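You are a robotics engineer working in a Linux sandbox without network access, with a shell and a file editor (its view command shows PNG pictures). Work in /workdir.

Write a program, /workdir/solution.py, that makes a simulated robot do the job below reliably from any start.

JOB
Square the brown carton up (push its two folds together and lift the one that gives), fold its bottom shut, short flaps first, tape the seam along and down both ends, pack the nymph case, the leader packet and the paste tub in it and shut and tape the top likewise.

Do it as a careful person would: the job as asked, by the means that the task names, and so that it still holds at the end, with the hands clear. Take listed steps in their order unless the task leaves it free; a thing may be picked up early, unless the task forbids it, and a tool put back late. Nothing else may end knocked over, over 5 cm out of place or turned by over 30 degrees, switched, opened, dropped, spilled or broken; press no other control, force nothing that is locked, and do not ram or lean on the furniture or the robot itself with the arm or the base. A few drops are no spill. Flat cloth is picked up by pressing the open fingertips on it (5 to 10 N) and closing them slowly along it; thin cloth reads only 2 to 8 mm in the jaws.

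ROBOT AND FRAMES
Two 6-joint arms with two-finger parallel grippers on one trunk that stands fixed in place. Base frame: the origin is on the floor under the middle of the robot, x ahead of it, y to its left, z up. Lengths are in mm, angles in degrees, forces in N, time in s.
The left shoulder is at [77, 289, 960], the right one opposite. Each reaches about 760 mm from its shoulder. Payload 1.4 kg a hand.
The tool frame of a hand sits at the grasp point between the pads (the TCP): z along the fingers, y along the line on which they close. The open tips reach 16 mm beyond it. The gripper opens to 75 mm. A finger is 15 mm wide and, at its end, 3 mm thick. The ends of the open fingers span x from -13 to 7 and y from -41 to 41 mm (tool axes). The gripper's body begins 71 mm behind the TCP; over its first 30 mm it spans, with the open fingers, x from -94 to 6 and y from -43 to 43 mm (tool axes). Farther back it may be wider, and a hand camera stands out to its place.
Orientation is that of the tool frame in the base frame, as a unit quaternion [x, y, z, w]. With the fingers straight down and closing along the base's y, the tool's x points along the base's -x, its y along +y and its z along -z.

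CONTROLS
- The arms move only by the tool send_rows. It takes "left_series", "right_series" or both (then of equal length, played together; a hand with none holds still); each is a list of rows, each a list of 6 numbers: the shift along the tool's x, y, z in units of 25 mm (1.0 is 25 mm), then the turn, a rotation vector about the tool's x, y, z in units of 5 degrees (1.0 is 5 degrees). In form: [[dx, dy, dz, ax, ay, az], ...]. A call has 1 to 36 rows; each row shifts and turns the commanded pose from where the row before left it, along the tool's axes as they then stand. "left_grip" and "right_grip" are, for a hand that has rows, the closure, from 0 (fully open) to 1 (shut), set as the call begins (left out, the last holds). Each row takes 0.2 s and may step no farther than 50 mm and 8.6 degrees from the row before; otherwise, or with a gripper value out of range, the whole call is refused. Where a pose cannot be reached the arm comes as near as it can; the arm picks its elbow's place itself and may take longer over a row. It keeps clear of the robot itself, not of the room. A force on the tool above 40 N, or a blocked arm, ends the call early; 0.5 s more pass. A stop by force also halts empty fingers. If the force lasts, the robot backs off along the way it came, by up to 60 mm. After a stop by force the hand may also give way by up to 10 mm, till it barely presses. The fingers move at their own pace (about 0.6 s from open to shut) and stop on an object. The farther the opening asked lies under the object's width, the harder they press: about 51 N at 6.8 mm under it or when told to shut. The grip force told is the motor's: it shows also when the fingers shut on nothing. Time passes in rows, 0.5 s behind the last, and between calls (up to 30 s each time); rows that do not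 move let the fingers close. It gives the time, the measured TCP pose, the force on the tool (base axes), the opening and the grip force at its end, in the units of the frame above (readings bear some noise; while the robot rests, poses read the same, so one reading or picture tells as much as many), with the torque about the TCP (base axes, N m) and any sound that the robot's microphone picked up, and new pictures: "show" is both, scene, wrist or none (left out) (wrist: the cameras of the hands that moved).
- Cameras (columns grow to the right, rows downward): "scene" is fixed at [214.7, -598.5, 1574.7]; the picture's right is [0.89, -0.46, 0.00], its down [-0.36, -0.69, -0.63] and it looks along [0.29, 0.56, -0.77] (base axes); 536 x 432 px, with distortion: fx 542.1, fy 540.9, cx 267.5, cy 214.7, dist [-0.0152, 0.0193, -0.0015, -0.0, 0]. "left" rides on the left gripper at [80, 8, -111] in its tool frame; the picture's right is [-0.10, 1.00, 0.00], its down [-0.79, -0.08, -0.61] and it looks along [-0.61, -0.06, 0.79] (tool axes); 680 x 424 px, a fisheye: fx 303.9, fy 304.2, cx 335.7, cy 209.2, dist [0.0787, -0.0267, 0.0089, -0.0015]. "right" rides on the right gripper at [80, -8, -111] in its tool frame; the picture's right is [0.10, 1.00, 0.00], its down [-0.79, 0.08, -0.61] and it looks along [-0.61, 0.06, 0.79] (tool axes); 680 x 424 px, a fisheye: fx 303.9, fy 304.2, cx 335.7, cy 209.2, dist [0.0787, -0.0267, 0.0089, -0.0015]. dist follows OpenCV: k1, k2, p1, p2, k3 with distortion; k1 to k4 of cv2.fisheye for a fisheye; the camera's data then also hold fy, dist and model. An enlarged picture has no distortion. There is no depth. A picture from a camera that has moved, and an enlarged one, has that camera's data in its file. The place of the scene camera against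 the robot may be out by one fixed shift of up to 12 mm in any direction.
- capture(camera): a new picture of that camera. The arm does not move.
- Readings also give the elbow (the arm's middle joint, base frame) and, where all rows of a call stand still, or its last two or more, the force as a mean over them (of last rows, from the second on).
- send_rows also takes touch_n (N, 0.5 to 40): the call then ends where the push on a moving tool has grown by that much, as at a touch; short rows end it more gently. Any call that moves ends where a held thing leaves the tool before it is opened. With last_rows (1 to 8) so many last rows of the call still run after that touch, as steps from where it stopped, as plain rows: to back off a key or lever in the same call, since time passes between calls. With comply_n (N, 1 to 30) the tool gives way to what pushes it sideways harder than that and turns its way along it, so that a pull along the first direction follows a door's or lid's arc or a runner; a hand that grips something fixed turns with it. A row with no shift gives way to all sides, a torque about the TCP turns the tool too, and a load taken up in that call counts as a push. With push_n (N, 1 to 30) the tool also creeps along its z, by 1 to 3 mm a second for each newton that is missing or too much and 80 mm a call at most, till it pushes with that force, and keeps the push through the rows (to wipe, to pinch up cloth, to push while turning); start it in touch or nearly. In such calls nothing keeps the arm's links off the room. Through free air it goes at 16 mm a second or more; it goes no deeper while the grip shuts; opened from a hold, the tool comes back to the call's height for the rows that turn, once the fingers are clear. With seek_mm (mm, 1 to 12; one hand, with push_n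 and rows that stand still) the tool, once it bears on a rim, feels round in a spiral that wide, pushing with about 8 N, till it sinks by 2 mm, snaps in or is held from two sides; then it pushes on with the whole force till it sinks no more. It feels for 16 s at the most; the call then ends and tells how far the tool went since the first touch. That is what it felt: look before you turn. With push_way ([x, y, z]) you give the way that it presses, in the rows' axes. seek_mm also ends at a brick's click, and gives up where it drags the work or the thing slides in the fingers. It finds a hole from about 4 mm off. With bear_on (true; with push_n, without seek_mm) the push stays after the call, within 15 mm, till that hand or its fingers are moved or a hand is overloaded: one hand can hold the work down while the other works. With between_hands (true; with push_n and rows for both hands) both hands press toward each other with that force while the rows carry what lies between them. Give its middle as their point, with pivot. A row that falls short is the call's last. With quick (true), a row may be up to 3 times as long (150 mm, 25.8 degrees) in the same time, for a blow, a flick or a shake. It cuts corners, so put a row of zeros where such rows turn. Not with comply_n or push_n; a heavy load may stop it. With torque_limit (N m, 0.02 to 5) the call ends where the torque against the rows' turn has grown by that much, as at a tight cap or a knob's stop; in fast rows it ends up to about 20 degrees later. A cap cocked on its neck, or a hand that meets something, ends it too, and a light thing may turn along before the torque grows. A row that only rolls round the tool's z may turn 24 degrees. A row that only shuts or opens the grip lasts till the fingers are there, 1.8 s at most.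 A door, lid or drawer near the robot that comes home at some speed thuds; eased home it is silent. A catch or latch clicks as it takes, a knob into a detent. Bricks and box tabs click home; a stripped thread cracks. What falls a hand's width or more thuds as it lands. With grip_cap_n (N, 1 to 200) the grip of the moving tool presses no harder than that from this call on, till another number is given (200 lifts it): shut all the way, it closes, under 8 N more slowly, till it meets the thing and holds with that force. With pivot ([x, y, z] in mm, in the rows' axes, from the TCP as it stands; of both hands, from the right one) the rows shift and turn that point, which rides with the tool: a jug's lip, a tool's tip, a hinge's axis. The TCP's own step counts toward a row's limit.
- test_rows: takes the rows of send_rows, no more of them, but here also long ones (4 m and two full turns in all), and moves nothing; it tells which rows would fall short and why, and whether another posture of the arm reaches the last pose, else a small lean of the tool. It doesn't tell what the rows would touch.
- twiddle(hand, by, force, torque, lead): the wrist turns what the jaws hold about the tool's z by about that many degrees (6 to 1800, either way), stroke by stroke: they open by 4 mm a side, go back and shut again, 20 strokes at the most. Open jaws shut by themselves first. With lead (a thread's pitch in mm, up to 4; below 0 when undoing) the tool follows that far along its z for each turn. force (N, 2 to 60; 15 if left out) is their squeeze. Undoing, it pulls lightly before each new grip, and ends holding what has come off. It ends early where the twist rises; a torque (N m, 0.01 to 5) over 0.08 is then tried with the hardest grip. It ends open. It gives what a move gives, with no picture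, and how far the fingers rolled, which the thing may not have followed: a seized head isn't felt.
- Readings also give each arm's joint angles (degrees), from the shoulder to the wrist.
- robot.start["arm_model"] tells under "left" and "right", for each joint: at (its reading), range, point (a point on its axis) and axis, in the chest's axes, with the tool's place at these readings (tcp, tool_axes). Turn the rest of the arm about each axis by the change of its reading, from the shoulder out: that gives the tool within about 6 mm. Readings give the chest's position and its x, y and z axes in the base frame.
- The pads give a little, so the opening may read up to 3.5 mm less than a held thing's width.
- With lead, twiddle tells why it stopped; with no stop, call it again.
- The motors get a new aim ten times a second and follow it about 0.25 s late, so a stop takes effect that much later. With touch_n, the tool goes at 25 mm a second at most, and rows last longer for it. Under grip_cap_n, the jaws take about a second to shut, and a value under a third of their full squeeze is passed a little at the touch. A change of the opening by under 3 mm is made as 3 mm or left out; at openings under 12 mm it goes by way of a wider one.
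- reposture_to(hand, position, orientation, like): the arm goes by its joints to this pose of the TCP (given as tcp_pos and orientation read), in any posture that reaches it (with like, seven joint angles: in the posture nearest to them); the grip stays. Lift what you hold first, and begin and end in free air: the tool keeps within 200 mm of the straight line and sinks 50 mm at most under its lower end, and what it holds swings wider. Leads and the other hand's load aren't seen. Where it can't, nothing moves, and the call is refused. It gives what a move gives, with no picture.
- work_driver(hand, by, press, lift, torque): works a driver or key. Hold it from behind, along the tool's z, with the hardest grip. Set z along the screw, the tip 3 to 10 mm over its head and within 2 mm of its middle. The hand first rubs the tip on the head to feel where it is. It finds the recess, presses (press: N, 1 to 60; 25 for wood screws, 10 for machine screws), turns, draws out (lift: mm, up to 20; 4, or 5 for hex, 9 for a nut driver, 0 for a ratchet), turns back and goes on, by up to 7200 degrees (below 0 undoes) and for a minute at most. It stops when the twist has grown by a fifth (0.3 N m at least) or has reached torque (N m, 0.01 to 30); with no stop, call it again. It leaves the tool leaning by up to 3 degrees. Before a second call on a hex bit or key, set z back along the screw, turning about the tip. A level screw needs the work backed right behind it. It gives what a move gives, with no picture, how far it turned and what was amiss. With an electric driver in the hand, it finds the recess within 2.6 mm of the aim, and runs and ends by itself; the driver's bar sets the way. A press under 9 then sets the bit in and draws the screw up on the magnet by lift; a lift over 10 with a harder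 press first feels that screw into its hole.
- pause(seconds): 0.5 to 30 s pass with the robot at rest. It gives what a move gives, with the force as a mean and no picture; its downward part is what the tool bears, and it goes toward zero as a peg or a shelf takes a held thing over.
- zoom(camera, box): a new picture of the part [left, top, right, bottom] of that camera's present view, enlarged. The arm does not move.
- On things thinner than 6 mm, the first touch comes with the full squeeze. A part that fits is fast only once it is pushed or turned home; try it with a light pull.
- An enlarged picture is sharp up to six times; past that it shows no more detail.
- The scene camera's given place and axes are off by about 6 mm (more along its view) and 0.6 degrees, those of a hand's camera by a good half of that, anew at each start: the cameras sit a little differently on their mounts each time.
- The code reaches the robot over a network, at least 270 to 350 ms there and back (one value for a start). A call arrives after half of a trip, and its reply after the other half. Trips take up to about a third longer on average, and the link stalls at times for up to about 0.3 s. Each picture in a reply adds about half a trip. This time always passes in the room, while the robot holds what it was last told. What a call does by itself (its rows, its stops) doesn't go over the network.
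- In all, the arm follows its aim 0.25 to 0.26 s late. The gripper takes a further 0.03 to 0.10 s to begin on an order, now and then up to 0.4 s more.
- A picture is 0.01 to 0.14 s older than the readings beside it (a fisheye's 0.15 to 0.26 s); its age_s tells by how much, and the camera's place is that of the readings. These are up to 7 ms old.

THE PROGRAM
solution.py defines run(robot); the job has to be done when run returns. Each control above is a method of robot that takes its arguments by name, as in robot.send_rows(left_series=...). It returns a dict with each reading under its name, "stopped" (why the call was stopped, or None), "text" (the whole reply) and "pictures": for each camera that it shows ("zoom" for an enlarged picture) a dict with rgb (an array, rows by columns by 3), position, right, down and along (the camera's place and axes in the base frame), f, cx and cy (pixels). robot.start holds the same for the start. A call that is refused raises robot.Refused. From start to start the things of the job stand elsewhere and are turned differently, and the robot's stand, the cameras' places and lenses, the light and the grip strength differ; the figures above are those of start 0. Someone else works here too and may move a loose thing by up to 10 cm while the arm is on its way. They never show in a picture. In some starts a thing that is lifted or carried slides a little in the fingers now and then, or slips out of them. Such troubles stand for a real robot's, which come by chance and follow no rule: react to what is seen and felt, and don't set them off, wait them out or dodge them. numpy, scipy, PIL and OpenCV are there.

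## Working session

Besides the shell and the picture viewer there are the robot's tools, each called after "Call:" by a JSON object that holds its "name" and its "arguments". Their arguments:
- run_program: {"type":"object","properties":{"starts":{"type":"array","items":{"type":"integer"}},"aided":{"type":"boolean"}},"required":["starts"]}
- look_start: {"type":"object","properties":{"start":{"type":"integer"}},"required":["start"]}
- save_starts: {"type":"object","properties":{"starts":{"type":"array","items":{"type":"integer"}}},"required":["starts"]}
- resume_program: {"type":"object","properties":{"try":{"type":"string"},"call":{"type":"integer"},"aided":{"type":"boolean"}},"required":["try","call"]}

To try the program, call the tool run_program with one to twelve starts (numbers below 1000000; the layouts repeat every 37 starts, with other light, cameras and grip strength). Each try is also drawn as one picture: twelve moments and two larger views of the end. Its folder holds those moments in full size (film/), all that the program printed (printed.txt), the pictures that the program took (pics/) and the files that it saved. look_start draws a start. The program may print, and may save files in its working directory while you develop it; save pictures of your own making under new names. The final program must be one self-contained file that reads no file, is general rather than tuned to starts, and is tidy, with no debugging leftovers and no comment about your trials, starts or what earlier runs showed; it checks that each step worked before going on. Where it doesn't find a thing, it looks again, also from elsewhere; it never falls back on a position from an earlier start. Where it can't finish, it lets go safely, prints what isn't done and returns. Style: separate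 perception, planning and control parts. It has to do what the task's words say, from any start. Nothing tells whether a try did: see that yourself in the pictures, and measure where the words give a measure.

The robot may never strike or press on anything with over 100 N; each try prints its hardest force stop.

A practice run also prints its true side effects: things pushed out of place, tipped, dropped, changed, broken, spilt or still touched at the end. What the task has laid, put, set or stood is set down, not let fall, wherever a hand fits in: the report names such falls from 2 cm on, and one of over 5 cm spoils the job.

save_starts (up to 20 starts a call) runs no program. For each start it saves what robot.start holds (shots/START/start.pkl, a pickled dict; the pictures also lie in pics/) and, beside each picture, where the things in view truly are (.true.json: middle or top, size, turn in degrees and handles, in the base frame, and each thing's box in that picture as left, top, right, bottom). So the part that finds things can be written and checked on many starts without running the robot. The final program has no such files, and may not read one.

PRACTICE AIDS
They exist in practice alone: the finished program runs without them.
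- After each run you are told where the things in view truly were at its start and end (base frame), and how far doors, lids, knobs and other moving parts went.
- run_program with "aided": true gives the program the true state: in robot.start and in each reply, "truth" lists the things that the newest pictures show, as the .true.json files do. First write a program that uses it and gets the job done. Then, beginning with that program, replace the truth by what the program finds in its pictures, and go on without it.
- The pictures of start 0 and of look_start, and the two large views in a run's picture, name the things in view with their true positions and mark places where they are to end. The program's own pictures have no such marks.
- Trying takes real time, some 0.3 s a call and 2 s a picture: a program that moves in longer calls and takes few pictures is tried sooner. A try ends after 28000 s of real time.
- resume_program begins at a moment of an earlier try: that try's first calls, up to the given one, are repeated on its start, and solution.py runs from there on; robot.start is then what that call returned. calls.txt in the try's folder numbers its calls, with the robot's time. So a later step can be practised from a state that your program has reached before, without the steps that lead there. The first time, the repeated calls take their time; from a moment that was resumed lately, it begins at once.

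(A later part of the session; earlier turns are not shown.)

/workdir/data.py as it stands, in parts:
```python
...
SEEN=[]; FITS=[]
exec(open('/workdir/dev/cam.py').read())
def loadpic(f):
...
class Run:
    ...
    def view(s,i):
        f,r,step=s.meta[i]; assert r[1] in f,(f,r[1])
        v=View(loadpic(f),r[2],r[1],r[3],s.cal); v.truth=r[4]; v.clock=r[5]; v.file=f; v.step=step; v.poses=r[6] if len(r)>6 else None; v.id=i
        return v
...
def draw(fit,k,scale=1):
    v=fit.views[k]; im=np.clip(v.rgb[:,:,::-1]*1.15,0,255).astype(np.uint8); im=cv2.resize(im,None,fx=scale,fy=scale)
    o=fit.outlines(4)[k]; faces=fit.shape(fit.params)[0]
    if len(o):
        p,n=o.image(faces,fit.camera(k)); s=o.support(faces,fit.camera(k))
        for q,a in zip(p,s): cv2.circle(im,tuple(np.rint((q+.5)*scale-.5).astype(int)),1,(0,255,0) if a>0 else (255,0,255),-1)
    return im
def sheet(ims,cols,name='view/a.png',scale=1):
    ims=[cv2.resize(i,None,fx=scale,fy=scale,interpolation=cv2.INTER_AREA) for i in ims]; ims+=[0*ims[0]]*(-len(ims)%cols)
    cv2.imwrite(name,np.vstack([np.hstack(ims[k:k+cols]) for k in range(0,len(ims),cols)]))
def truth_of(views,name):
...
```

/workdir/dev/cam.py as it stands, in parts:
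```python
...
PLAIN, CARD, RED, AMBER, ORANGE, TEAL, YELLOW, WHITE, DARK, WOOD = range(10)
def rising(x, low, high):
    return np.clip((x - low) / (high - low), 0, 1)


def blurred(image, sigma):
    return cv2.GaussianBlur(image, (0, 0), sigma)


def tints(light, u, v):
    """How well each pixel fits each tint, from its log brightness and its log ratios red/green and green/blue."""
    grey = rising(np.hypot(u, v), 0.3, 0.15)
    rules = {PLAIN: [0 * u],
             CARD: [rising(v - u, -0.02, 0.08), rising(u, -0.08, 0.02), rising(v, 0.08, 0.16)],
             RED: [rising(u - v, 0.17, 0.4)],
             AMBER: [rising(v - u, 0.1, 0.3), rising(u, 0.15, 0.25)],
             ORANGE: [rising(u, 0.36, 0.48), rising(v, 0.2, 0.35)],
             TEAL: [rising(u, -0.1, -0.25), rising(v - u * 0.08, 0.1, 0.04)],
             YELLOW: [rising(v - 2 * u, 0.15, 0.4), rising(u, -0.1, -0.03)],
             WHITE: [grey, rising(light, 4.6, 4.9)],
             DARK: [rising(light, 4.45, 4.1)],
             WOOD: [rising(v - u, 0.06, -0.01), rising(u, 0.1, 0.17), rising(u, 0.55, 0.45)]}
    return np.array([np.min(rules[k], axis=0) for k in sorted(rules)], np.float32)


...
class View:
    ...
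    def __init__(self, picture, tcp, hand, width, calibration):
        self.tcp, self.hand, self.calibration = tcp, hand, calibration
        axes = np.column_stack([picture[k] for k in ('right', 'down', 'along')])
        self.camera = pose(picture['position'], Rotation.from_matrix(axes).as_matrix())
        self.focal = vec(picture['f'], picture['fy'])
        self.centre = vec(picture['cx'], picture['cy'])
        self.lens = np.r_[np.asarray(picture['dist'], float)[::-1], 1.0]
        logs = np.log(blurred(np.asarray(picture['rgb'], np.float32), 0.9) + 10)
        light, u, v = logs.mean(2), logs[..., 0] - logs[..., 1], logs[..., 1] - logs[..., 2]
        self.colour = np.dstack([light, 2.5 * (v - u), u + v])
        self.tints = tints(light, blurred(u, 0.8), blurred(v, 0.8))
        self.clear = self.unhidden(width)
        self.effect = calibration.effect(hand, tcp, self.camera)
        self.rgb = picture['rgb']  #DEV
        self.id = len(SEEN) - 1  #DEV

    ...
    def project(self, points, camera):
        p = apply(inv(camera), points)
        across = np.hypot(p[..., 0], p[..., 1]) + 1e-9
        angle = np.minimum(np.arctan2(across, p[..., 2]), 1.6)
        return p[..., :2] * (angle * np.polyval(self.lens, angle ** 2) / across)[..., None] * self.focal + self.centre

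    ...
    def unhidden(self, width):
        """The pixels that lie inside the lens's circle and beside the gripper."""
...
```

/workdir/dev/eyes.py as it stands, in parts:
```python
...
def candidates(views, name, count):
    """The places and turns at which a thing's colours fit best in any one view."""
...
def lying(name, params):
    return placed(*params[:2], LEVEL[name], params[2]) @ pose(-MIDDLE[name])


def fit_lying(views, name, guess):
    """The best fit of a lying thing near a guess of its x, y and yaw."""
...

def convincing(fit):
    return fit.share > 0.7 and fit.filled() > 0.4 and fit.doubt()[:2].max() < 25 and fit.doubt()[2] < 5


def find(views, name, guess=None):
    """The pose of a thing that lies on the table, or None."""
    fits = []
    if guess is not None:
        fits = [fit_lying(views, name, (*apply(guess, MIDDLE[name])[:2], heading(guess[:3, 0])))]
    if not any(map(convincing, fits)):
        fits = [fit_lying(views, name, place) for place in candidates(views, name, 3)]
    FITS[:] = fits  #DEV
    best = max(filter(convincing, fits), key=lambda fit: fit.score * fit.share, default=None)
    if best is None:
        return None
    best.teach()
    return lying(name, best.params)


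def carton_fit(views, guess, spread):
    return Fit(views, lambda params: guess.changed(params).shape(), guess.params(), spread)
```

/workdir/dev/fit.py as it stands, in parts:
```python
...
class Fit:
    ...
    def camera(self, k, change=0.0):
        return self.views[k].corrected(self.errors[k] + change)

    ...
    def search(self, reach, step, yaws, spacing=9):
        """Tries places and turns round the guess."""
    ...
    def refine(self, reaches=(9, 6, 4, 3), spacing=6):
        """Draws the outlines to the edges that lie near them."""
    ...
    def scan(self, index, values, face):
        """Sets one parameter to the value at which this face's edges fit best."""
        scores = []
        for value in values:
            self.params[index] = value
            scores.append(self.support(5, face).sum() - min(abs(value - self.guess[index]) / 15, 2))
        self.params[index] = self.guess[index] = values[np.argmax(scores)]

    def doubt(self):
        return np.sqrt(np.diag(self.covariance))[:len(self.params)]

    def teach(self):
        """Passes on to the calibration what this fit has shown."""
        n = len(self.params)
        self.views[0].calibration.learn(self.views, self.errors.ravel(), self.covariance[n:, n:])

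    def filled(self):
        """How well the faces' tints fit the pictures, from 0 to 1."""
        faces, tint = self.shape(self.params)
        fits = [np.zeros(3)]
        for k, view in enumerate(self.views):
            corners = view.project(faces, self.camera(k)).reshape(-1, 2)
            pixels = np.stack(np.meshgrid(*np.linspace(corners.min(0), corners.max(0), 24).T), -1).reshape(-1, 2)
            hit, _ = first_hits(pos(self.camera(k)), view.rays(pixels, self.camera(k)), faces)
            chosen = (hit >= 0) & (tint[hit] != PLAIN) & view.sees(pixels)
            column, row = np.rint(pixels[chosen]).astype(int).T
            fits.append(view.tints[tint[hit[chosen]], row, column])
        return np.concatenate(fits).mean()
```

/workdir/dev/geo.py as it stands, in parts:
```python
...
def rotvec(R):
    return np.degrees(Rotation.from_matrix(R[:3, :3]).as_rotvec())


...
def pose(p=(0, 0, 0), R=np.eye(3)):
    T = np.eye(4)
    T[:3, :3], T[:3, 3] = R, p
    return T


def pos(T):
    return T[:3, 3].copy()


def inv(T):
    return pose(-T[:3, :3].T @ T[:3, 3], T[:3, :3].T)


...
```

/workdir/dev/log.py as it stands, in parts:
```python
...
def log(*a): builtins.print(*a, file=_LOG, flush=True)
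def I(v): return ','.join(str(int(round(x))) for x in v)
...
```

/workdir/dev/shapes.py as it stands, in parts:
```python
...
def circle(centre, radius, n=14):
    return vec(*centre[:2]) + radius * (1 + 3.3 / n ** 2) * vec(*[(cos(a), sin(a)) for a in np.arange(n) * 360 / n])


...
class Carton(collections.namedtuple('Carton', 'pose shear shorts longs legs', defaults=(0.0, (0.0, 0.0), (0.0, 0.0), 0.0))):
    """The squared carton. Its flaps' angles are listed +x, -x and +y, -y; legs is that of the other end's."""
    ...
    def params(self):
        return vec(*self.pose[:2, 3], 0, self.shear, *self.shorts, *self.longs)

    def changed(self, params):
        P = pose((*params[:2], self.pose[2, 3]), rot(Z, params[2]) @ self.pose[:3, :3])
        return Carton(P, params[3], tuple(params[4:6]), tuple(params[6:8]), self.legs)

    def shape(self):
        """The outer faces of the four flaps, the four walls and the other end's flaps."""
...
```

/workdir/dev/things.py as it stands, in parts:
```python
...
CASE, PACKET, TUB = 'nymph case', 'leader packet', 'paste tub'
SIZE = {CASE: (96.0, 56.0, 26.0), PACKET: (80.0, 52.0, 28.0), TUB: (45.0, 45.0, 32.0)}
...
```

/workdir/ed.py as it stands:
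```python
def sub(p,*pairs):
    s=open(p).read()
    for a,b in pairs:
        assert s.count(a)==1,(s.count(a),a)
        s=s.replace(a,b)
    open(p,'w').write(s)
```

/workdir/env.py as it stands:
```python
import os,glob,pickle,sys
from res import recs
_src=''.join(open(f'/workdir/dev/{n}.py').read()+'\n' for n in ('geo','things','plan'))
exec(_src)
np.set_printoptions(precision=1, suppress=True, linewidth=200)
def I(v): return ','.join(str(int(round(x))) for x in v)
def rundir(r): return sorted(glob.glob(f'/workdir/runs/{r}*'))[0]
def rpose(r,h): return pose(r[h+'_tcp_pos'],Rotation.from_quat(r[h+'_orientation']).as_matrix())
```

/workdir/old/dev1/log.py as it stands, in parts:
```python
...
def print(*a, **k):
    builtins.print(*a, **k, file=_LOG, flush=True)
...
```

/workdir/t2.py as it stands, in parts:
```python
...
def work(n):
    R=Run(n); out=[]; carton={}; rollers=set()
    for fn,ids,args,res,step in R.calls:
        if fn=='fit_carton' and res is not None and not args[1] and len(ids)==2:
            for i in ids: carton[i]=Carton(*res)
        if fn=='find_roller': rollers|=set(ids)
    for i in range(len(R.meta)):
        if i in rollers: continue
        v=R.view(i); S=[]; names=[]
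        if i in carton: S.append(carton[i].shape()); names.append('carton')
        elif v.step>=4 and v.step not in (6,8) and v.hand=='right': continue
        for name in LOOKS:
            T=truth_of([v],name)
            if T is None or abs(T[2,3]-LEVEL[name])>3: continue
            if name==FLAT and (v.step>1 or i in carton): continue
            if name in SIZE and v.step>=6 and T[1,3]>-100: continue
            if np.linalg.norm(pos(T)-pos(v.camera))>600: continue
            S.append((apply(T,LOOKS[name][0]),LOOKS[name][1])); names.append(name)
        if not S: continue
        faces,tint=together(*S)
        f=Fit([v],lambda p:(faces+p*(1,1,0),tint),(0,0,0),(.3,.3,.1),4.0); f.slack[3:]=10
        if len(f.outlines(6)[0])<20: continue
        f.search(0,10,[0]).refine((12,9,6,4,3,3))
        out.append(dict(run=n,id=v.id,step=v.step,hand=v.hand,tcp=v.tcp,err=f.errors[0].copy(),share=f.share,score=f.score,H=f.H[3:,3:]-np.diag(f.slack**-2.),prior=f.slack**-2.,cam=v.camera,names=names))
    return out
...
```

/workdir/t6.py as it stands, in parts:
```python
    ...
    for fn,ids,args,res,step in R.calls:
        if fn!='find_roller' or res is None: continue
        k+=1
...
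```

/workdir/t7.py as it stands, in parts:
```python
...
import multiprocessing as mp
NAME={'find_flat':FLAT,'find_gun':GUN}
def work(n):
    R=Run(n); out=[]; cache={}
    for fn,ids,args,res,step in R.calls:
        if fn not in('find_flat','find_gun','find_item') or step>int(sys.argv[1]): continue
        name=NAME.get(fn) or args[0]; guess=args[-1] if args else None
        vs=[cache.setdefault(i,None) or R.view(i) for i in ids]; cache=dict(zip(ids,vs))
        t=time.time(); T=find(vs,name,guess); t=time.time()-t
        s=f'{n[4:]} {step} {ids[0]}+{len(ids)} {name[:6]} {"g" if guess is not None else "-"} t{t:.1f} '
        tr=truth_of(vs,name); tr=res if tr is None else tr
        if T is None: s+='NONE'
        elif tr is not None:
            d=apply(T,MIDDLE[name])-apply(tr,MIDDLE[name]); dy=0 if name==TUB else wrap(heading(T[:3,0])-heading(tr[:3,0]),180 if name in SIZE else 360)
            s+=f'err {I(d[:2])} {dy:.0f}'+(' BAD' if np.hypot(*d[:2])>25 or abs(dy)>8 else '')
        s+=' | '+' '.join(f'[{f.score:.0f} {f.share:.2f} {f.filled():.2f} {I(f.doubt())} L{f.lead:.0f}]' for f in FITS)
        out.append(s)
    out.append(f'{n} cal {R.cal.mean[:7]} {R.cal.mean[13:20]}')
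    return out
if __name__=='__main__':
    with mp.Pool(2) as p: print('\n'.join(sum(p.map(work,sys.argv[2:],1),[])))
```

```bash
cd /workdir; cat > t4.py <<'E'
from data import *
ims=[]
for n,i,name in (('078_start18',6,TUB),('079_start0',6,TUB),('077_start3',9,TUB),('077_start3',75,TUB),('075_start34',3,CASE),('057_start10',3,CASE)):
    R=Run(n); v=R.view(i); im=v.rgb[:,:,::-1].copy()
    for nm in SIZE:
        T=truth_of([v],nm)
        if T is not None: cv2.circle(im,tuple(v.project(pos(T),v.camera).astype(int)),4,(255,0,0) if nm==name else (0,0,0),-1)
    ims.append(im)
sheet(ims,2)
E
python3 t4.py
```

```text
(no output)
```

View /workdir/view/a.png

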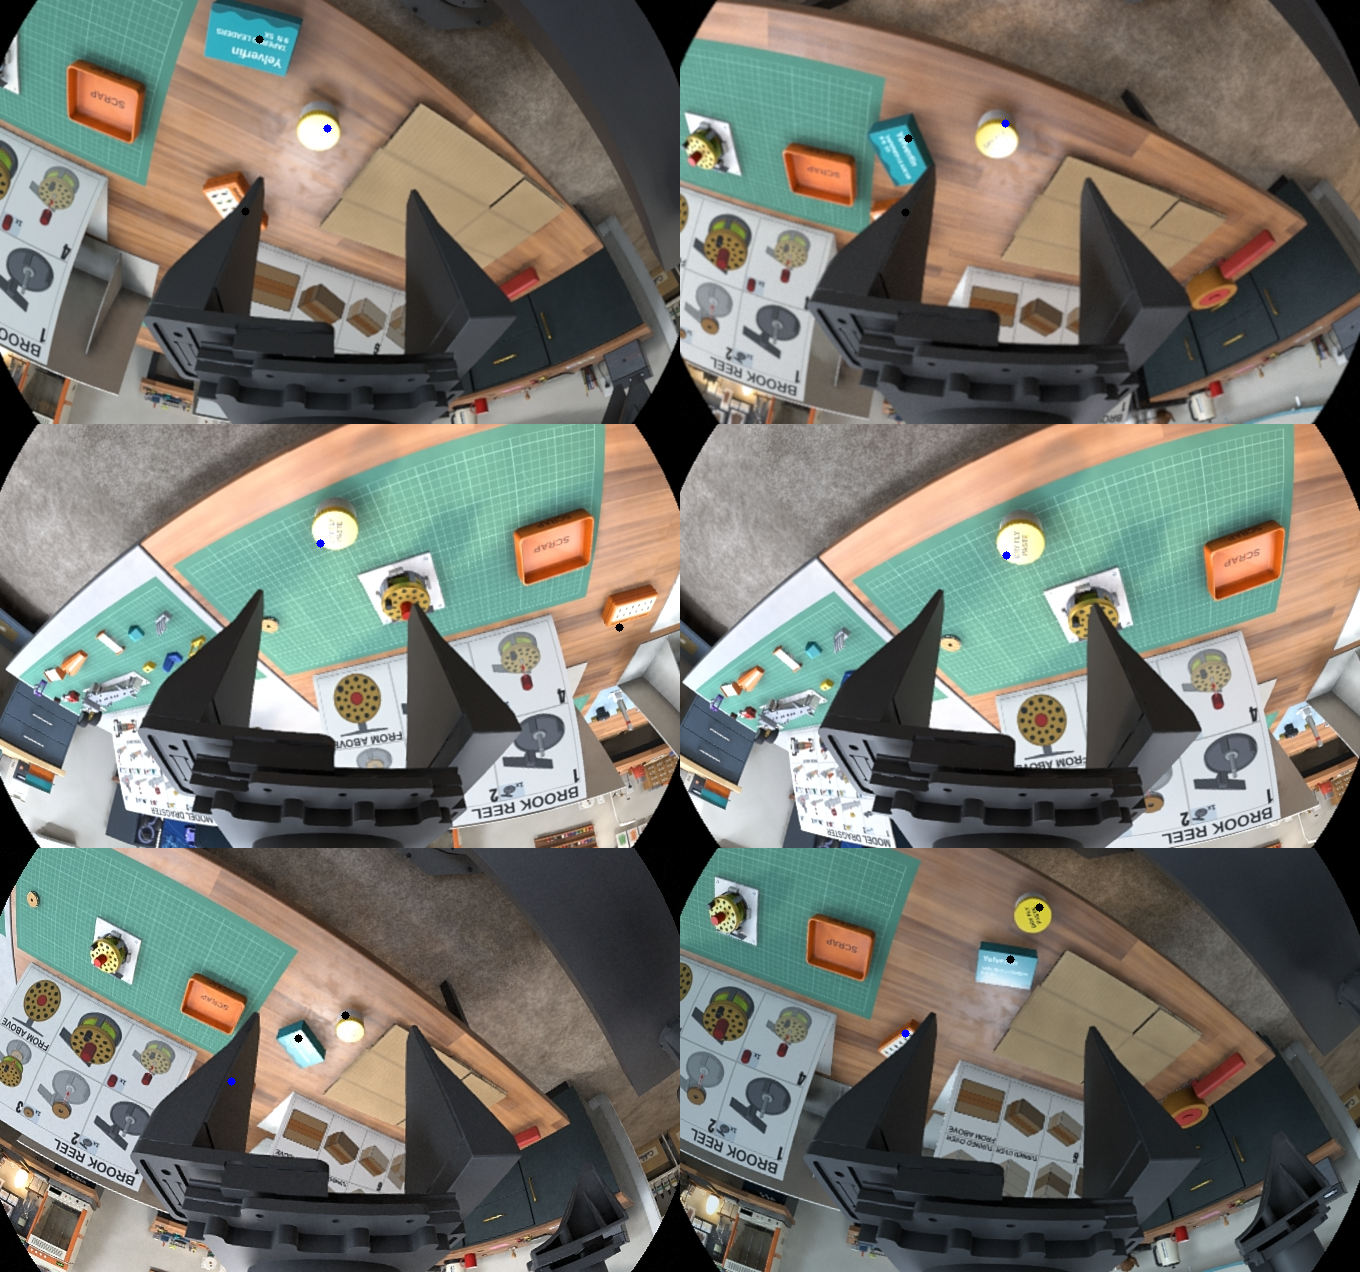

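```bash
cd /workdir; python3 - <<'E'
from ed import sub
sub('dev/cam.py',('''        logs = np.log(blurred(np.asarray(picture['rgb'], np.float32), 0.9) + 10)
''','''        rgb = blurred(np.asarray(picture['rgb'], np.float32), 0.9)
        logs = np.log(rgb + 10)
'''),('''        self.clear = self.unhidden(width)
''','''        glare = rising(rgb[..., 0], 200, 235) * rising(rgb[..., 1], 225, 245)
        for k in (YELLOW, TEAL):
            self.tints[k] = np.maximum(self.tints[k], glare * cv2.dilate(self.tints[k], np.ones((61, 61))))
        self.clear = self.unhidden(width)
'''),("YELLOW: [rising(v - 2 * u, 0.15, 0.4), rising(u, -0.1, -0.03)]","YELLOW: [rising(v - 2 * u, 0.1, 0.3), rising(u, -0.1, -0.03), rising(light, 4.3, 4.7)]"))
sub('dev/eyes.py',('''def convincing(fit):
    return fit.share > 0.7 and fit.filled() > 0.4 and fit.doubt()[:2].max() < 25 and fit.doubt()[2] < 5
''','''def convincing(fit, name):
    filled = {GUN: 0.4, CASE: 0.5}.get(name, 0.62)
    return fit.share > 0.75 and fit.filled() > filled and fit.doubt()[:2].max() < 25 and fit.doubt()[2] < 5
'''),("if not any(map(convincing, fits)):","if not any(convincing(fit, name) for fit in fits):"),
("max(filter(convincing, fits), key","max((fit for fit in fits if convincing(fit, name)), key"))
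E
cat > t8.py <<'E'
import re,numpy as np,collections
G=collections.defaultdict(list); T=collections.defaultdict(list); F=collections.defaultdict(list)
for l in open('/workdir/t7.out'):
    m=re.search(r'\+\d (\w+).*err (-?\d+),(-?\d+) (-?\d+)',l)
    if m:
        G[m[1]].append([abs(float(x)) for x in m.groups()[1:]])
        fs=[tuple(map(float,x)) for x in re.findall(r'\[(-?\d+) (\S+) (\S+)',l)]
        b=max(fs,key=lambda f:f[0]*f[1]); T[m[1]].append(b); F[m[1]]+=[f for f in fs if f[0]<0.8*b[0] and f[1]>.7]
for k,v in G.items(): print(k,len(v),np.percentile(v,[50,90,100],axis=0).T.round().tolist(),'true min',np.percentile(T[k],[0,10],axis=0).T.round(2).tolist(),'others',sorted(F[k],key=lambda f:-f[2])[:6])
E
export OMP_NUM_THREADS=1; time python3 t7.py 8 079_start3 078_start18 075_start17 075_start34 079_start0 057_start10 081_start0 077_start3 064_start10 > t7.out;  grep -E "BAD|NONE" t7.out | cut -c1-190; python3 t8.py
```

```text
start34 0 0+4 nymph  - t1.2 NONE | [181 0.57 0.16 5,5,1 L31] [306 0.81 0.32 7,6,2 L81] [36 0.51 0.15 13,11,6 L4]
start10 0 0+4 nymph  - t0.9 NONE | [24 0.54 0.38 12,9,5 L16] [226 0.73 0.15 6,5,2 L14] [24 0.55 0.04 12,10,5 L6]
flat 36 [[2.0, 6.0, 9.0], [2.0, 5.0, 8.0], [0.0, 1.0, 2.0]] true min [[492.0, 826.5], [0.95, 0.97], [0.78, 0.84]] others [(828.0, 0.97, 0.97), (614.0, 0.73, 0.84), (1025.0, 0.98, 0.81), (1017.0, 0.98, 0.81)]
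tape 56 [[2.0, 5.0, 7.0], [3.0, 5.0, 9.0], [0.0, 2.0, 3.0]] true min [[579.0, 592.0], [0.93, 0.96], [0.48, 0.54]] others [(296.0, 0.72, 0.61), (681.0, 0.79, 0.5), (502.0, 0.8, 0.48), (444.0, 0.77, 0.47), (335.0, 0.84, 0.45), (653.0, 0.71, 0.44)]
nymph 39 [[2.0, 5.0, 10.0], [2.0, 5.0, 9.0], [1.0, 2.0, 7.0]] true min [[290.0, 335.2], [0.81, 0.92], [0.62, 0.64]] others [(196.0, 0.72, 0.53), (194.0, 0.73, 0.5), (62.0, 0.87, 0.0), (75.0, 0.87, 0.0)]
leader 37 [[2.0, 6.0, 8.0], [1.0, 5.0, 10.0], [1.0, 2.0, 2.0]] true min [[192.0, 220.6], [0.89, 0.91], [0.75, 0.85]] others [(268.0, 0.93, 0.77), (285.0, 0.78, 0.28), (288.0, 0.78, 0.28), (89.0, 0.86, 0.16), (91.0, 0.79, 0.09), (200.0, 0.95, 0.05)]
paste 37 [[1.0, 4.0, 7.0], [2.0, 5.0, 8.0], [0.0, 0.0, 0.0]] true min [[107.0, 122.8], [0.86, 0.88], [0.54, 0.85]] others [(95.0, 0.85, 0.75), (86.0, 0.84, 0.75), (56.0, 0.79, 0.7), (49.0, 0.75, 0.7), (70.0, 0.82, 0.68), (169.0, 0.92, 0.66)]
real	1m11.521s
user	2m4.272s
sys	0m1.152s
```

```bash
cd /workdir; cat > t4.py <<'E'
from data import *
ims=[]
for n in ('079_start3','078_start18','075_start34','079_start0','077_start3','081_start0','075_start17'):
    R=Run(n)
    for fn,ids,args,res,step in R.calls:
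        if fn!='find_item' or args[0]!=TUB or res is None: continue
        vs=[R.view(i) for i in ids]
        for c in candidates(vs,TUB,4):
            f=fit_lying(vs,TUB,c); d=np.hypot(*(f.params[:2]-res[:2,3]))
            if d>20 and f.filled()>0.5 and f.share>.7 and len(ims)<24:
                v=f.views[0]; p=(2*v.project(pos(lying(TUB,f.params)),f.camera(0))).astype(int); im=cv2.copyMakeBorder(draw(f,0,2),400,400,400,400,0); r=80
                im=im[p[1]+400-r:p[1]+400+r,p[0]+400-r:p[0]+400+r].copy()
                if im.shape[:2]==(160,160): cv2.putText(im,f'{f.score:.0f} {f.share:.2f} {f.filled():.2f}',(2,12),0,.45,(255,0,0),1); ims.append(im)
sheet(ims,8)
E
python3 t4.py
```

```text
(no output)
```

View /workdir/view/a.png

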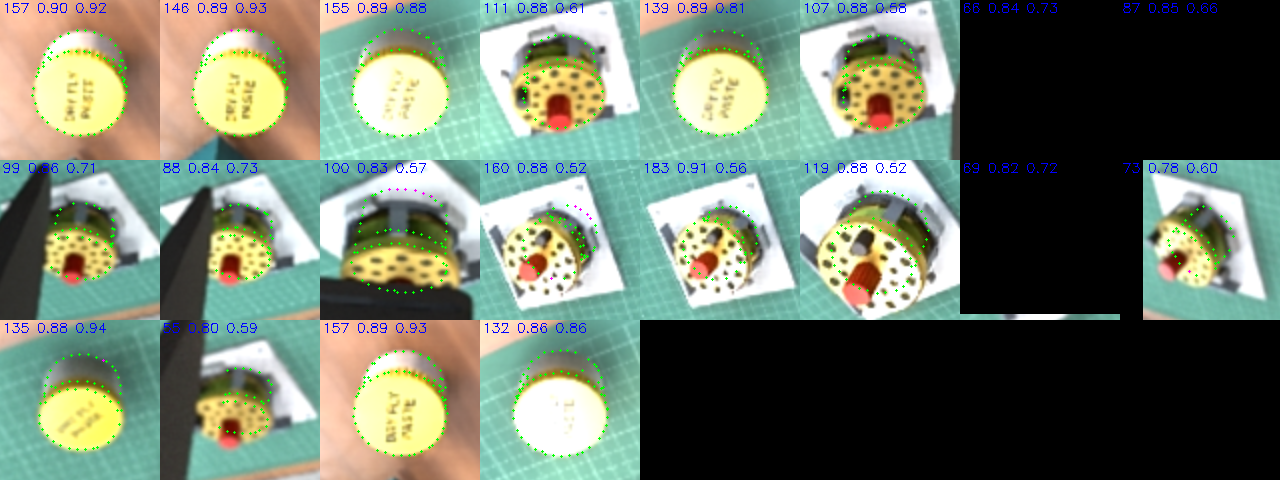

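```bash
cd /workdir; python3 - <<'E'
from ed import sub
sub('dev/fit.py',('''    def filled(self):
        """How well the faces' tints fit the pictures, from 0 to 1."""
''','''    def filled(self, instead=None):
        """How well the faces' tints, or one tint instead, fit the pictures, from 0 to 1."""
'''),("view.tints[tint[hit[chosen]], row, column]","view.tints[instead or tint[hit[chosen]], row, column]"))
sub('dev/eyes.py',('''    filled = {GUN: 0.4, CASE: 0.5}.get(name, 0.62)
    return fit.share > 0.75 and fit.filled() > filled and fit.doubt()[:2].max() < 25 and fit.doubt()[2] < 5
''','''    coloured = fit.filled() > {GUN: 0.4, CASE: 0.5, TUB: 0.72}.get(name, 0.62) and (name != TUB or fit.filled(RED) < 0.03)
    return coloured and fit.share > 0.78 and fit.doubt()[:2].max() < 25 and fit.doubt()[2] < 5
'''))
open('dev/eyes.py','a').write('''

def fit_carton(views, guess, steady=False):
    """The squared carton near a guess, or None. A steady one has hardly moved or changed."""
    if steady:
        fit = carton_fit(views, guess, (6, 6, 2, 1, 2, 2, 2, 2)).search(10, 10, [0]).refine((6, 4, 3))
        FITS[:] = [fit]  #DEV
        return guess.changed(fit.params) if fit.share > 0.5 else None
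    FITS[:] = []  #DEV
    for reach, turn in ((40, 15), (120, 45)):
        fit = carton_fit(views, guess, (reach, reach, turn, 8, 5, 5, 5, 5))
        fit.search(reach, 20, np.arange(-turn, turn + 1, 5)).refine((9, 6))
        for _ in range(2):
            for flap in (2, 3, 0, 1):
                fit.scan(4 + flap, np.arange(-35, 121 if flap < 2 else 91, 5.0), flap)
            fit.refine((6, 4, 3))
        FITS.append(fit)  #DEV
        if fit.share > 0.68 and fit.filled() > 0.55:
            fit.teach()
            return guess.changed(fit.params)
    return None
''')
E
cat > t9.py <<'E'
# replay all finders, report the carton fits
from data import *
import multiprocessing as mp
NAME={'find_flat':FLAT,'find_gun':GUN}
def replay(n,noise=0):
    R=Run(n); cache={}; rng=np.random.default_rng(1)
    for j,(fn,ids,args,res,step) in enumerate(R.calls):
        if fn in('Ground','find_roller'): continue
        vs=[cache.get(i) or R.view(i) for i in ids]; cache=dict(zip(ids,vs))
        if fn!='fit_carton':
            find(vs,NAME.get(fn) or args[0],res); continue
        G=Carton(*args[0])
        if noise and not args[1]: G=G.changed(G.params()+noise*rng.normal(size=8)*(10,10,4,3,8,8,8,8))
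        t=time.time(); K=fit_carton(vs,G,args[1]); t=time.time()-t
        yield j,ids,step,G,args[1],K,None if res is None else Carton(*res),t
def work(n):
    out=[]
    for j,ids,step,G,steady,K,T,t in replay(n,float(os.environ.get('NOISE',0))):
        s=f'{n} {j} {step} {ids[0]}+{len(ids)} {"st" if steady else "--"} t{t:.1f} '
        if T is not None: s+=f'true sh{T.shear:.0f} S{I(T.shorts)} L{I(T.longs)} '
        if K is None: s+='NONE'
        elif T is not None:
            d=pos(K.pose)-pos(T.pose); dy=rotvec(K.pose@inv(T.pose)); df=K.params()[3:]-T.params()[3:]
            if min(T.longs)>75: df[1:3]=0
            s+=f'err {I(d[:2])} {dy[2]:.0f} f {I(df)}'+(' BAD' if np.hypot(*d[:2])>12 or abs(dy[2])>5 or np.abs(df).max()>9 else '')
        s+=' | '+' '.join(f'[{f.score:.0f} {f.share:.2f} {f.filled():.2f}]' for f in FITS)
        out.append(s)
        if 'BAD' in s or 'NONE' in s:
            f=FITS[-1]; cv2.imwrite(f'view/bad/{n}_{j}.png',np.hstack([draw(f,k) for k in (0,len(f.views)-1)]))
    return out
if __name__=='__main__':
    os.system('rm -rf view/bad; mkdir -p view/bad')
    with mp.Pool(2) as p: print('\n'.join(sum(p.map(work,sys.argv[1:],1),[])))
E
export OMP_NUM_THREADS=1; time python3 t9.py 079_start3 081_start0 > t9.out; cut -d' ' -f2- t9.out | cut -c1-150
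```

```text
21 1 23+2 -- t1.1 true sh-2 S0,0 L1,0 err -1,-1 -0 f 0,7,-3,-1,-1 | [822 0.96 0.80]
22 2 25+2 -- t1.4 true sh14 S0,0 L1,1 err 2,-1 0 f 2,-1,1,1,-1 | [989 0.95 0.74]
27 4 31+2 -- t1.2 true sh3 S40,0 L-2,1 err 3,-2 0 f 1,2,0,2,-3 | [907 0.96 0.76]
28 4 33+2 -- t1.3 true sh4 S40,33 L-2,-2 err 3,-4 0 f 1,1,2,2,-2 | [916 0.95 0.77]
29 4 35+2 -- t1.1 true sh6 S40,33 L-2,-1 err 1,-4 0 f 1,2,2,2,0 | [976 0.94 0.79]
30 4 37+2 -- t1.3 true sh2 S96,84 L-2,-1 err 2,-6 0 f 1,0,-1,0,0 | [1055 0.94 0.81]
31 4 39+2 -- t1.2 true sh2 S96,86 L-2,0 err 2,-7 0 f 1,0,0,0,1 | [1037 0.92 0.81]
32 4 41+2 -- t1.2 true sh2 S96,88 L52,50 err 4,-3 0 f 0,1,-68,0,0 BAD | [870 0.83 0.77]
33 4 43+2 -- t1.2 true sh3 S96,89 L51,49 err 2,-3 0 f 0,-89,2,0,1 BAD | [888 0.83 0.75]
34 4 45+2 -- t1.2 true sh2 S96,88 L51,49 err 2,-3 0 f 0,-88,2,0,1 BAD | [918 0.84 0.75]
36 4 48+2 -- t1.4 true sh2 S96,89 L86,80 err 5,1 0 f 0,0,0,-3,0 | [1084 0.81 0.80]
38 4 51+1 st t0.2 true sh3 S96,90 L90,82 err 3,2 0 f -1,0,0,-1,-1 | [636 0.75 0.91]
40 4 52+1 st t0.2 true sh3 S96,90 L90,90 err 0,1 -0 f 0,0,0,-2,-5 | [478 0.71 0.92]
42 4 53+1 st t0.2 true sh3 S96,90 L90,90 NONE | [236 0.49 0.90]
44 4 54+1 st t0.2 true sh3 S96,90 L90,90 err 1,0 0 f 1,0,0,0,0 | [271 0.53 0.87]
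46 4 55+1 st t0.2 true sh3 S96,90 L90,90 err -2,-1 0 f 0,0,0,1,-2 | [348 0.77 0.90]
48 4 56+1 st t0.2 true sh3 S96,90 L90,90 err 3,1 -0 f 0,0,0,1,-1 | [344 0.75 0.74]
50 4 57+1 st t0.2 true sh3 S96,90 L90,90 err 4,0 0 f 0,0,0,0,-1 | [198 0.76 0.73]
52 4 58+1 st t0.2 true sh3 S96,90 L90,90 err 3,1 1 f 0,0,0,1,-1 | [242 0.68 0.81]
54 4 59+1 st t0.2 true sh3 S96,90 L90,90 err -2,1 1 f 0,0,0,-1,0 | [299 0.63 0.88]
56 4 60+1 st t0.2 true sh3 S96,90 L90,90 err -1,2 0 f 0,0,0,0,-2 | [292 0.61 0.88]
58 4 61+2 -- t1.2 true sh3 S96,90 L90,90 err 2,-6 1 f 1,0,0,-28,-38 BAD | [721 0.83 0.68]
59 5 64+2 -- t1.1 true sh-3 S0,1 L1,0 err 2,-7 0 f 2,1,7,-5,0 | [811 0.97 0.81]
60 5 66+2 -- t1.3 true sh-3 S1,1 L0,0 err 3,-2 0 f 2,-1,0,1,2 | [919 0.97 0.73]
61 6 68+2 -- t1.2 true sh-3 S1,1 L-1,-2 err 3,-1 0 f 1,0,-1,2,0 | [944 0.98 0.74]
64 6 72+1 st t0.3 true sh-3 S1,1 L-1,0 err 1,-6 2 f 0,0,0,0,-2 | [569 0.78 0.64]
65 6 73+2 -- t1.3 true sh-3 S1,1 L0,0 err 5,-4 -0 f 1,-1,0,1,-1 | [928 0.94 0.74]
68 6 77+1 st t0.2 true sh-3 S1,1 L0,0 err 6,-4 0 f 0,-1,-1,0,0 | [670 0.75 0.55]
69 6 78+2 -- t1.2 true sh-3 S1,1 L0,0 err 5,-5 -0 f 1,-2,0,1,0 | [987 0.94 0.76]
72 6 82+1 st t0.2 true sh-3 S1,1 L0,0 err 2,0 1 f 0,-2,-1,0,-1 | [699 0.89 0.84]
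73 6 83+2 -- t1.3 true sh-3 S1,1 L-1,0 err 5,-3 -0 f 0,-2,0,1,0 | [1041 0.97 0.79]
74 6 85+2 -- t1.2 true sh-3 S1,1 L-1,0 err 5,-3 -0 f 0,-1,-1,2,0 | [961 0.95 0.75]
75 7 87+2 -- t1.3 true sh-3 S95,87 L-2,0 err 5,-6 0 f 1,1,-43,0,0 BAD | [978 0.90 0.79]
76 7 89+2 -- t1.2 true sh-3 S95,89 L52,50 err 4,-2 1 f 1,-87,-7,0,1 BAD | [897 0.82 0.74]
77 7 91+2 -- t1.2 true sh-3 S95,89 L52,50 err 3,-1 1 f 1,-89,-1,-1,1 BAD | [886 0.84 0.73]
79 7 94+2 -- t1.4 true sh-3 S95,90 L90,83 err 6,2 1 f 1,0,0,-30,0 BAD | [942 0.81 0.72]
81 7 97+1 st t0.2 true sh-3 S95,90 L90,84 err 3,1 0 f 0,0,0,0,0 | [619 0.79 0.89]
83 7 98+1 st t0.2 true sh-3 S95,90 L90,90 err 2,1 0 f 0,0,0,0,-3 | [430 0.64 0.86]
85 7 99+1 st t0.2 true sh-3 S95,90 L90,90 err 3,1 0 f 0,0,0,0,0 | [297 0.56 0.87]
87 7 100+1 st t0.2 true sh-3 S95,90 L90,90 err 3,1 0 f 0,0,0,0,0 | [240 0.51 0.73]
89 7 101+1 st t0.2 true sh-3 S95,90 L90,90 err 0,1 1 f 1,0,0,-1,0 | [336 0.67 0.89]
91 7 102+1 st t0.2 true sh-3 S95,90 L90,90 err 1,1 1 f 1,0,0,0,0 | [295 0.71 0.72]
93 7 103+1 st t0.2 true sh-3 S95,90 L90,90 err 1,1 1 f 0,0,0,0,0 | [160 0.51 0.68]
95 7 104+1 st t0.3 true sh-3 S95,90 L90,90 err 1,1 1 f 0,0,0,0,0 | [170 0.56 0.84]
97 7 105+1 st t0.3 true sh-3 S95,90 L90,90 err -1,3 1 f 0,0,0,-2,0 | [318 0.69 0.85]
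99 7 106+1 st t0.2 true sh-3 S95,91 L90,90 err -1,3 1 f 0,0,0,-1,0 | [302 0.60 0.87]
101 7 107+2 -- t1.2 true sh-3 S95,91 L90,90 err 5,-4 1 f 2,0,0,-26,-61 BAD | [637 0.79 0.63]
0 4 0+2 -- t1.2 true sh2 S42,0 L-2,-5 err 13,-2 2 f 0,3,-2,-2,-4 BAD | [956 0.84 0.91]
1 4 2+2 -- t1.3 true sh4 S42,39 L-1,-5 err 10,0 0 f 0,2,2,-2,3 | [1017 0.88 0.92]
2 4 4+2 -- t1.1 true sh6 S41,39 L-1,-5 err 6,-2 1 f 0,3,2,-2,2 | [1056 0.93 0.94]
3 4 6+2 -- t1.2 true sh3 S105,106 L-1,-5 err 9,1 1 f 0,5,-102,-2,2 BAD | [1055 0.94 0.93]
4 4 8+2 -- t1.2 true sh2 S99,98 L-1,51 err 8,-3 1 f 1,-96,-96,0,1 BAD | [785 0.75 0.91]
5 4 10+2 -- t1.2 true sh2 S99,98 L47,51 err 10,2 1 f -1,-81,-16,2,16 BAD | [846 0.76 0.91]
6 4 12+2 -- t1.3 true sh1 S99,98 L47,51 err 8,1 1 f 1,-82,-83,0,1 BAD | [800 0.78 0.88]
8 4 15+2 -- t4.4 true sh1 S99,98 L91,85 NONE | [559 0.68 0.75] [553 0.66 0.75]
10 4 18+1 st t0.2 true sh1 S99,98 L91,86 err 0,2 0 f 0,0,0,-1,1 | [405 0.70 0.86]
12 4 19+1 st t0.2 true sh1 S102,98 L91,91 err -1,3 -1 f 0,0,0,-1,-5 | [402 0.69 0.86]
14 4 20+1 st t0.2 true sh1 S102,98 L91,91 NONE | [68 0.40 0.82]
16 4 21+1 st t0.3 true sh1 S102,98 L91,91 NONE | [64 0.39 0.73]
18 4 22+1 st t0.2 true sh1 S102,98 L91,91 err -2,0 -0 f 0,0,0,0,-1 | [211 0.60 0.84]
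20 4 23+1 st t0.2 true sh1 S101,98 L91,91 err 0,0 1 f 0,0,0,1,-2 | [275 0.80 0.79]
22 4 24+1 st t0.2 true sh1 S100,98 L91,91 err 0,0 0 f 0,0,0,0,-2 | [326 0.83 0.87]
24 4 25+1 st t0.2 true sh1 S100,98 L91,91 err 0,-1 0 f 0,0,0,0,-2 | [280 0.63 0.87]
26 4 26+1 st t0.2 true sh1 S100,98 L91,91 err -6,3 0 f 0,0,0,-2,-2 | [259 0.63 0.88]
28 4 27+1 st t0.2 true sh1 S100,99 L91,91 err -5,3 0 f 0,0,0,-2,-1 | [243 0.66 0.89]
30 4 28+2 -- t1.1 true sh1 S99,99 L91,91 err 9,0 1 f 1,0,0,-21,-78 BAD | [791 0.83 0.80]
31 5 31+2 -- t1.1 true sh-1 S0,1 L1,4 err 5,-1 1 f 1,1,-10,5,2 BAD | [927 0.94 0.93]
32 5 33+2 -- t1.1 true sh-1 S0,1 L1,4 err 9,0 1 f 0,-1,-1,0,2 | [991 0.97 0.93]
33 6 35+2 -- t1.4 true sh-1 S0,1 L-1,-2 err 8,1 1 f 0,-1,-1,0,2 | [962 0.96 0.93]
36 6 39+1 st t0.2 true sh-1 S0,1 L-1,-2 err 0,-2 0 f 0,0,-1,-1,0 | [645 0.80 0.70]
37 6 40+2 -- t1.1 true sh-1 S0,1 L-1,-2 err 8,1 1 f 0,-1,-1,0,2 | [959 0.97 0.91]
40 6 44+1 st t0.2 true sh-1 S0,1 L-1,-2 err 3,2 1 f 1,0,0,0,0 | [633 0.90 0.60]
41 6 45+2 -- t1.3 true sh-1 S0,1 L-1,-2 err 8,2 1 f 0,0,0,1,2 | [984 0.97 0.90]
44 6 49+1 st t0.2 true sh-1 S0,1 L-1,-2 err -1,0 1 f 0,0,-1,0,1 | [749 0.80 0.79]
45 6 50+2 -- t1.2 true sh-1 S0,1 L-1,-2 err 8,2 1 f 0,-1,-1,-1,2 | [1032 0.97 0.91]
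46 6 52+2 -- t1.3 true sh-1 S0,1 L-1,-2 err 7,3 1 f 0,0,0,1,2 | [1026 0.97 0.91]
47 7 54+2 -- t1.2 true sh-1 S98,105 L-1,-2 err 10,2 0 f 0,6,-105,-1,1 BAD | [962 0.92 0.91]
48 7 56+2 -- t1.3 true sh-1 S98,105 L-2,51 err 8,0 1 f 1,-96,-105,0,2 BAD | [740 0.74 0.90]
49 7 58+2 -- t1.1 true sh-1 S98,105 L46,51 err 8,2 1 f 0,2,2,2,1 | [842 0.80 0.93]
50 7 60+2 -- t1.2 true sh-1 S98,105 L46,51 err 7,4 1 f 0,-82,2,1,1 BAD | [797 0.78 0.91]
52 7 63+2 -- t1.4 true sh-1 S98,105 L91,86 err 0,1 0 f 0,0,0,-4,1 | [883 0.75 0.94]
54 7 66+1 st t0.2 true sh-1 S99,105 L91,86 err 0,1 0 f 0,0,0,-1,1 | [667 0.77 0.92]
56 7 67+1 st t0.2 true sh-1 S99,105 L91,91 err -1,1 0 f 0,0,0,-3,-3 | [445 0.65 0.90]
58 7 68+1 st t0.2 true sh-1 S99,105 L91,91 err -1,1 -0 f 0,0,0,-2,0 | [318 0.59 0.88]
60 7 69+1 st t0.2 true sh-1 S99,105 L91,91 err -1,1 -0 f 0,0,0,-2,0 | [275 0.55 0.75]
62 7 70+1 st t0.2 true sh-1 S99,105 L91,91 err 1,1 0 f 0,0,0,0,0 | [299 0.64 0.85]
64 7 71+1 st t0.3 true sh-1 S99,105 L91,91 err 0,1 0 f 0,0,0,-1,-1 | [291 0.71 0.83]
66 7 72+1 st t0.2 true sh-1 S99,105 L91,91 err 0,1 0 f -1,0,0,-1,-1 | [322 0.67 0.87]
68 7 73+1 st t0.2 true sh-1 S99,105 L91,91 err 0,1 0 f -1,0,0,-1,-1 | [344 0.64 0.86]
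70 7 74+1 st t0.2 true sh-1 S100,105 L91,91 err -4,4 0 f 0,0,0,0,0 | [314 0.70 0.88]
72 7 75+1 st t0.2 true sh-1 S100,105 L91,91 err -4,4 0 f 0,0,0,-1,-1 | [302 0.73 0.91]
74 7 76+2 -- t1.3 true sh-1 S100,105 L91,91 err 4,4 0 f 0,0,0,-19,-33 BAD | [770 0.80 0.87]
real	0m50.784s
user	1m30.572s
sys	0m0.795s
```

```bash
cd /workdir; cat > bad.py <<'E'
import sys,cv2,numpy as np
ims=[cv2.imread(f'/workdir/view/bad/{n}.png') for n in sys.argv[1:]]
crop=lambda im: np.hstack([im[:330,130:550],im[:330,680+130:680+550]])
ims=[crop(i) for i in ims]; ims+=[0*ims[0]]*(len(ims)%2)
cv2.imwrite('/workdir/view/a.png',np.vstack([np.hstack(ims[k:k+2]) for k in range(0,len(ims),2)]))
E
python3 bad.py 079_start3_33 079_start3_58 081_start0_3 081_start0_4 081_start0_8 081_start0_30
```

```text
(no output)
```

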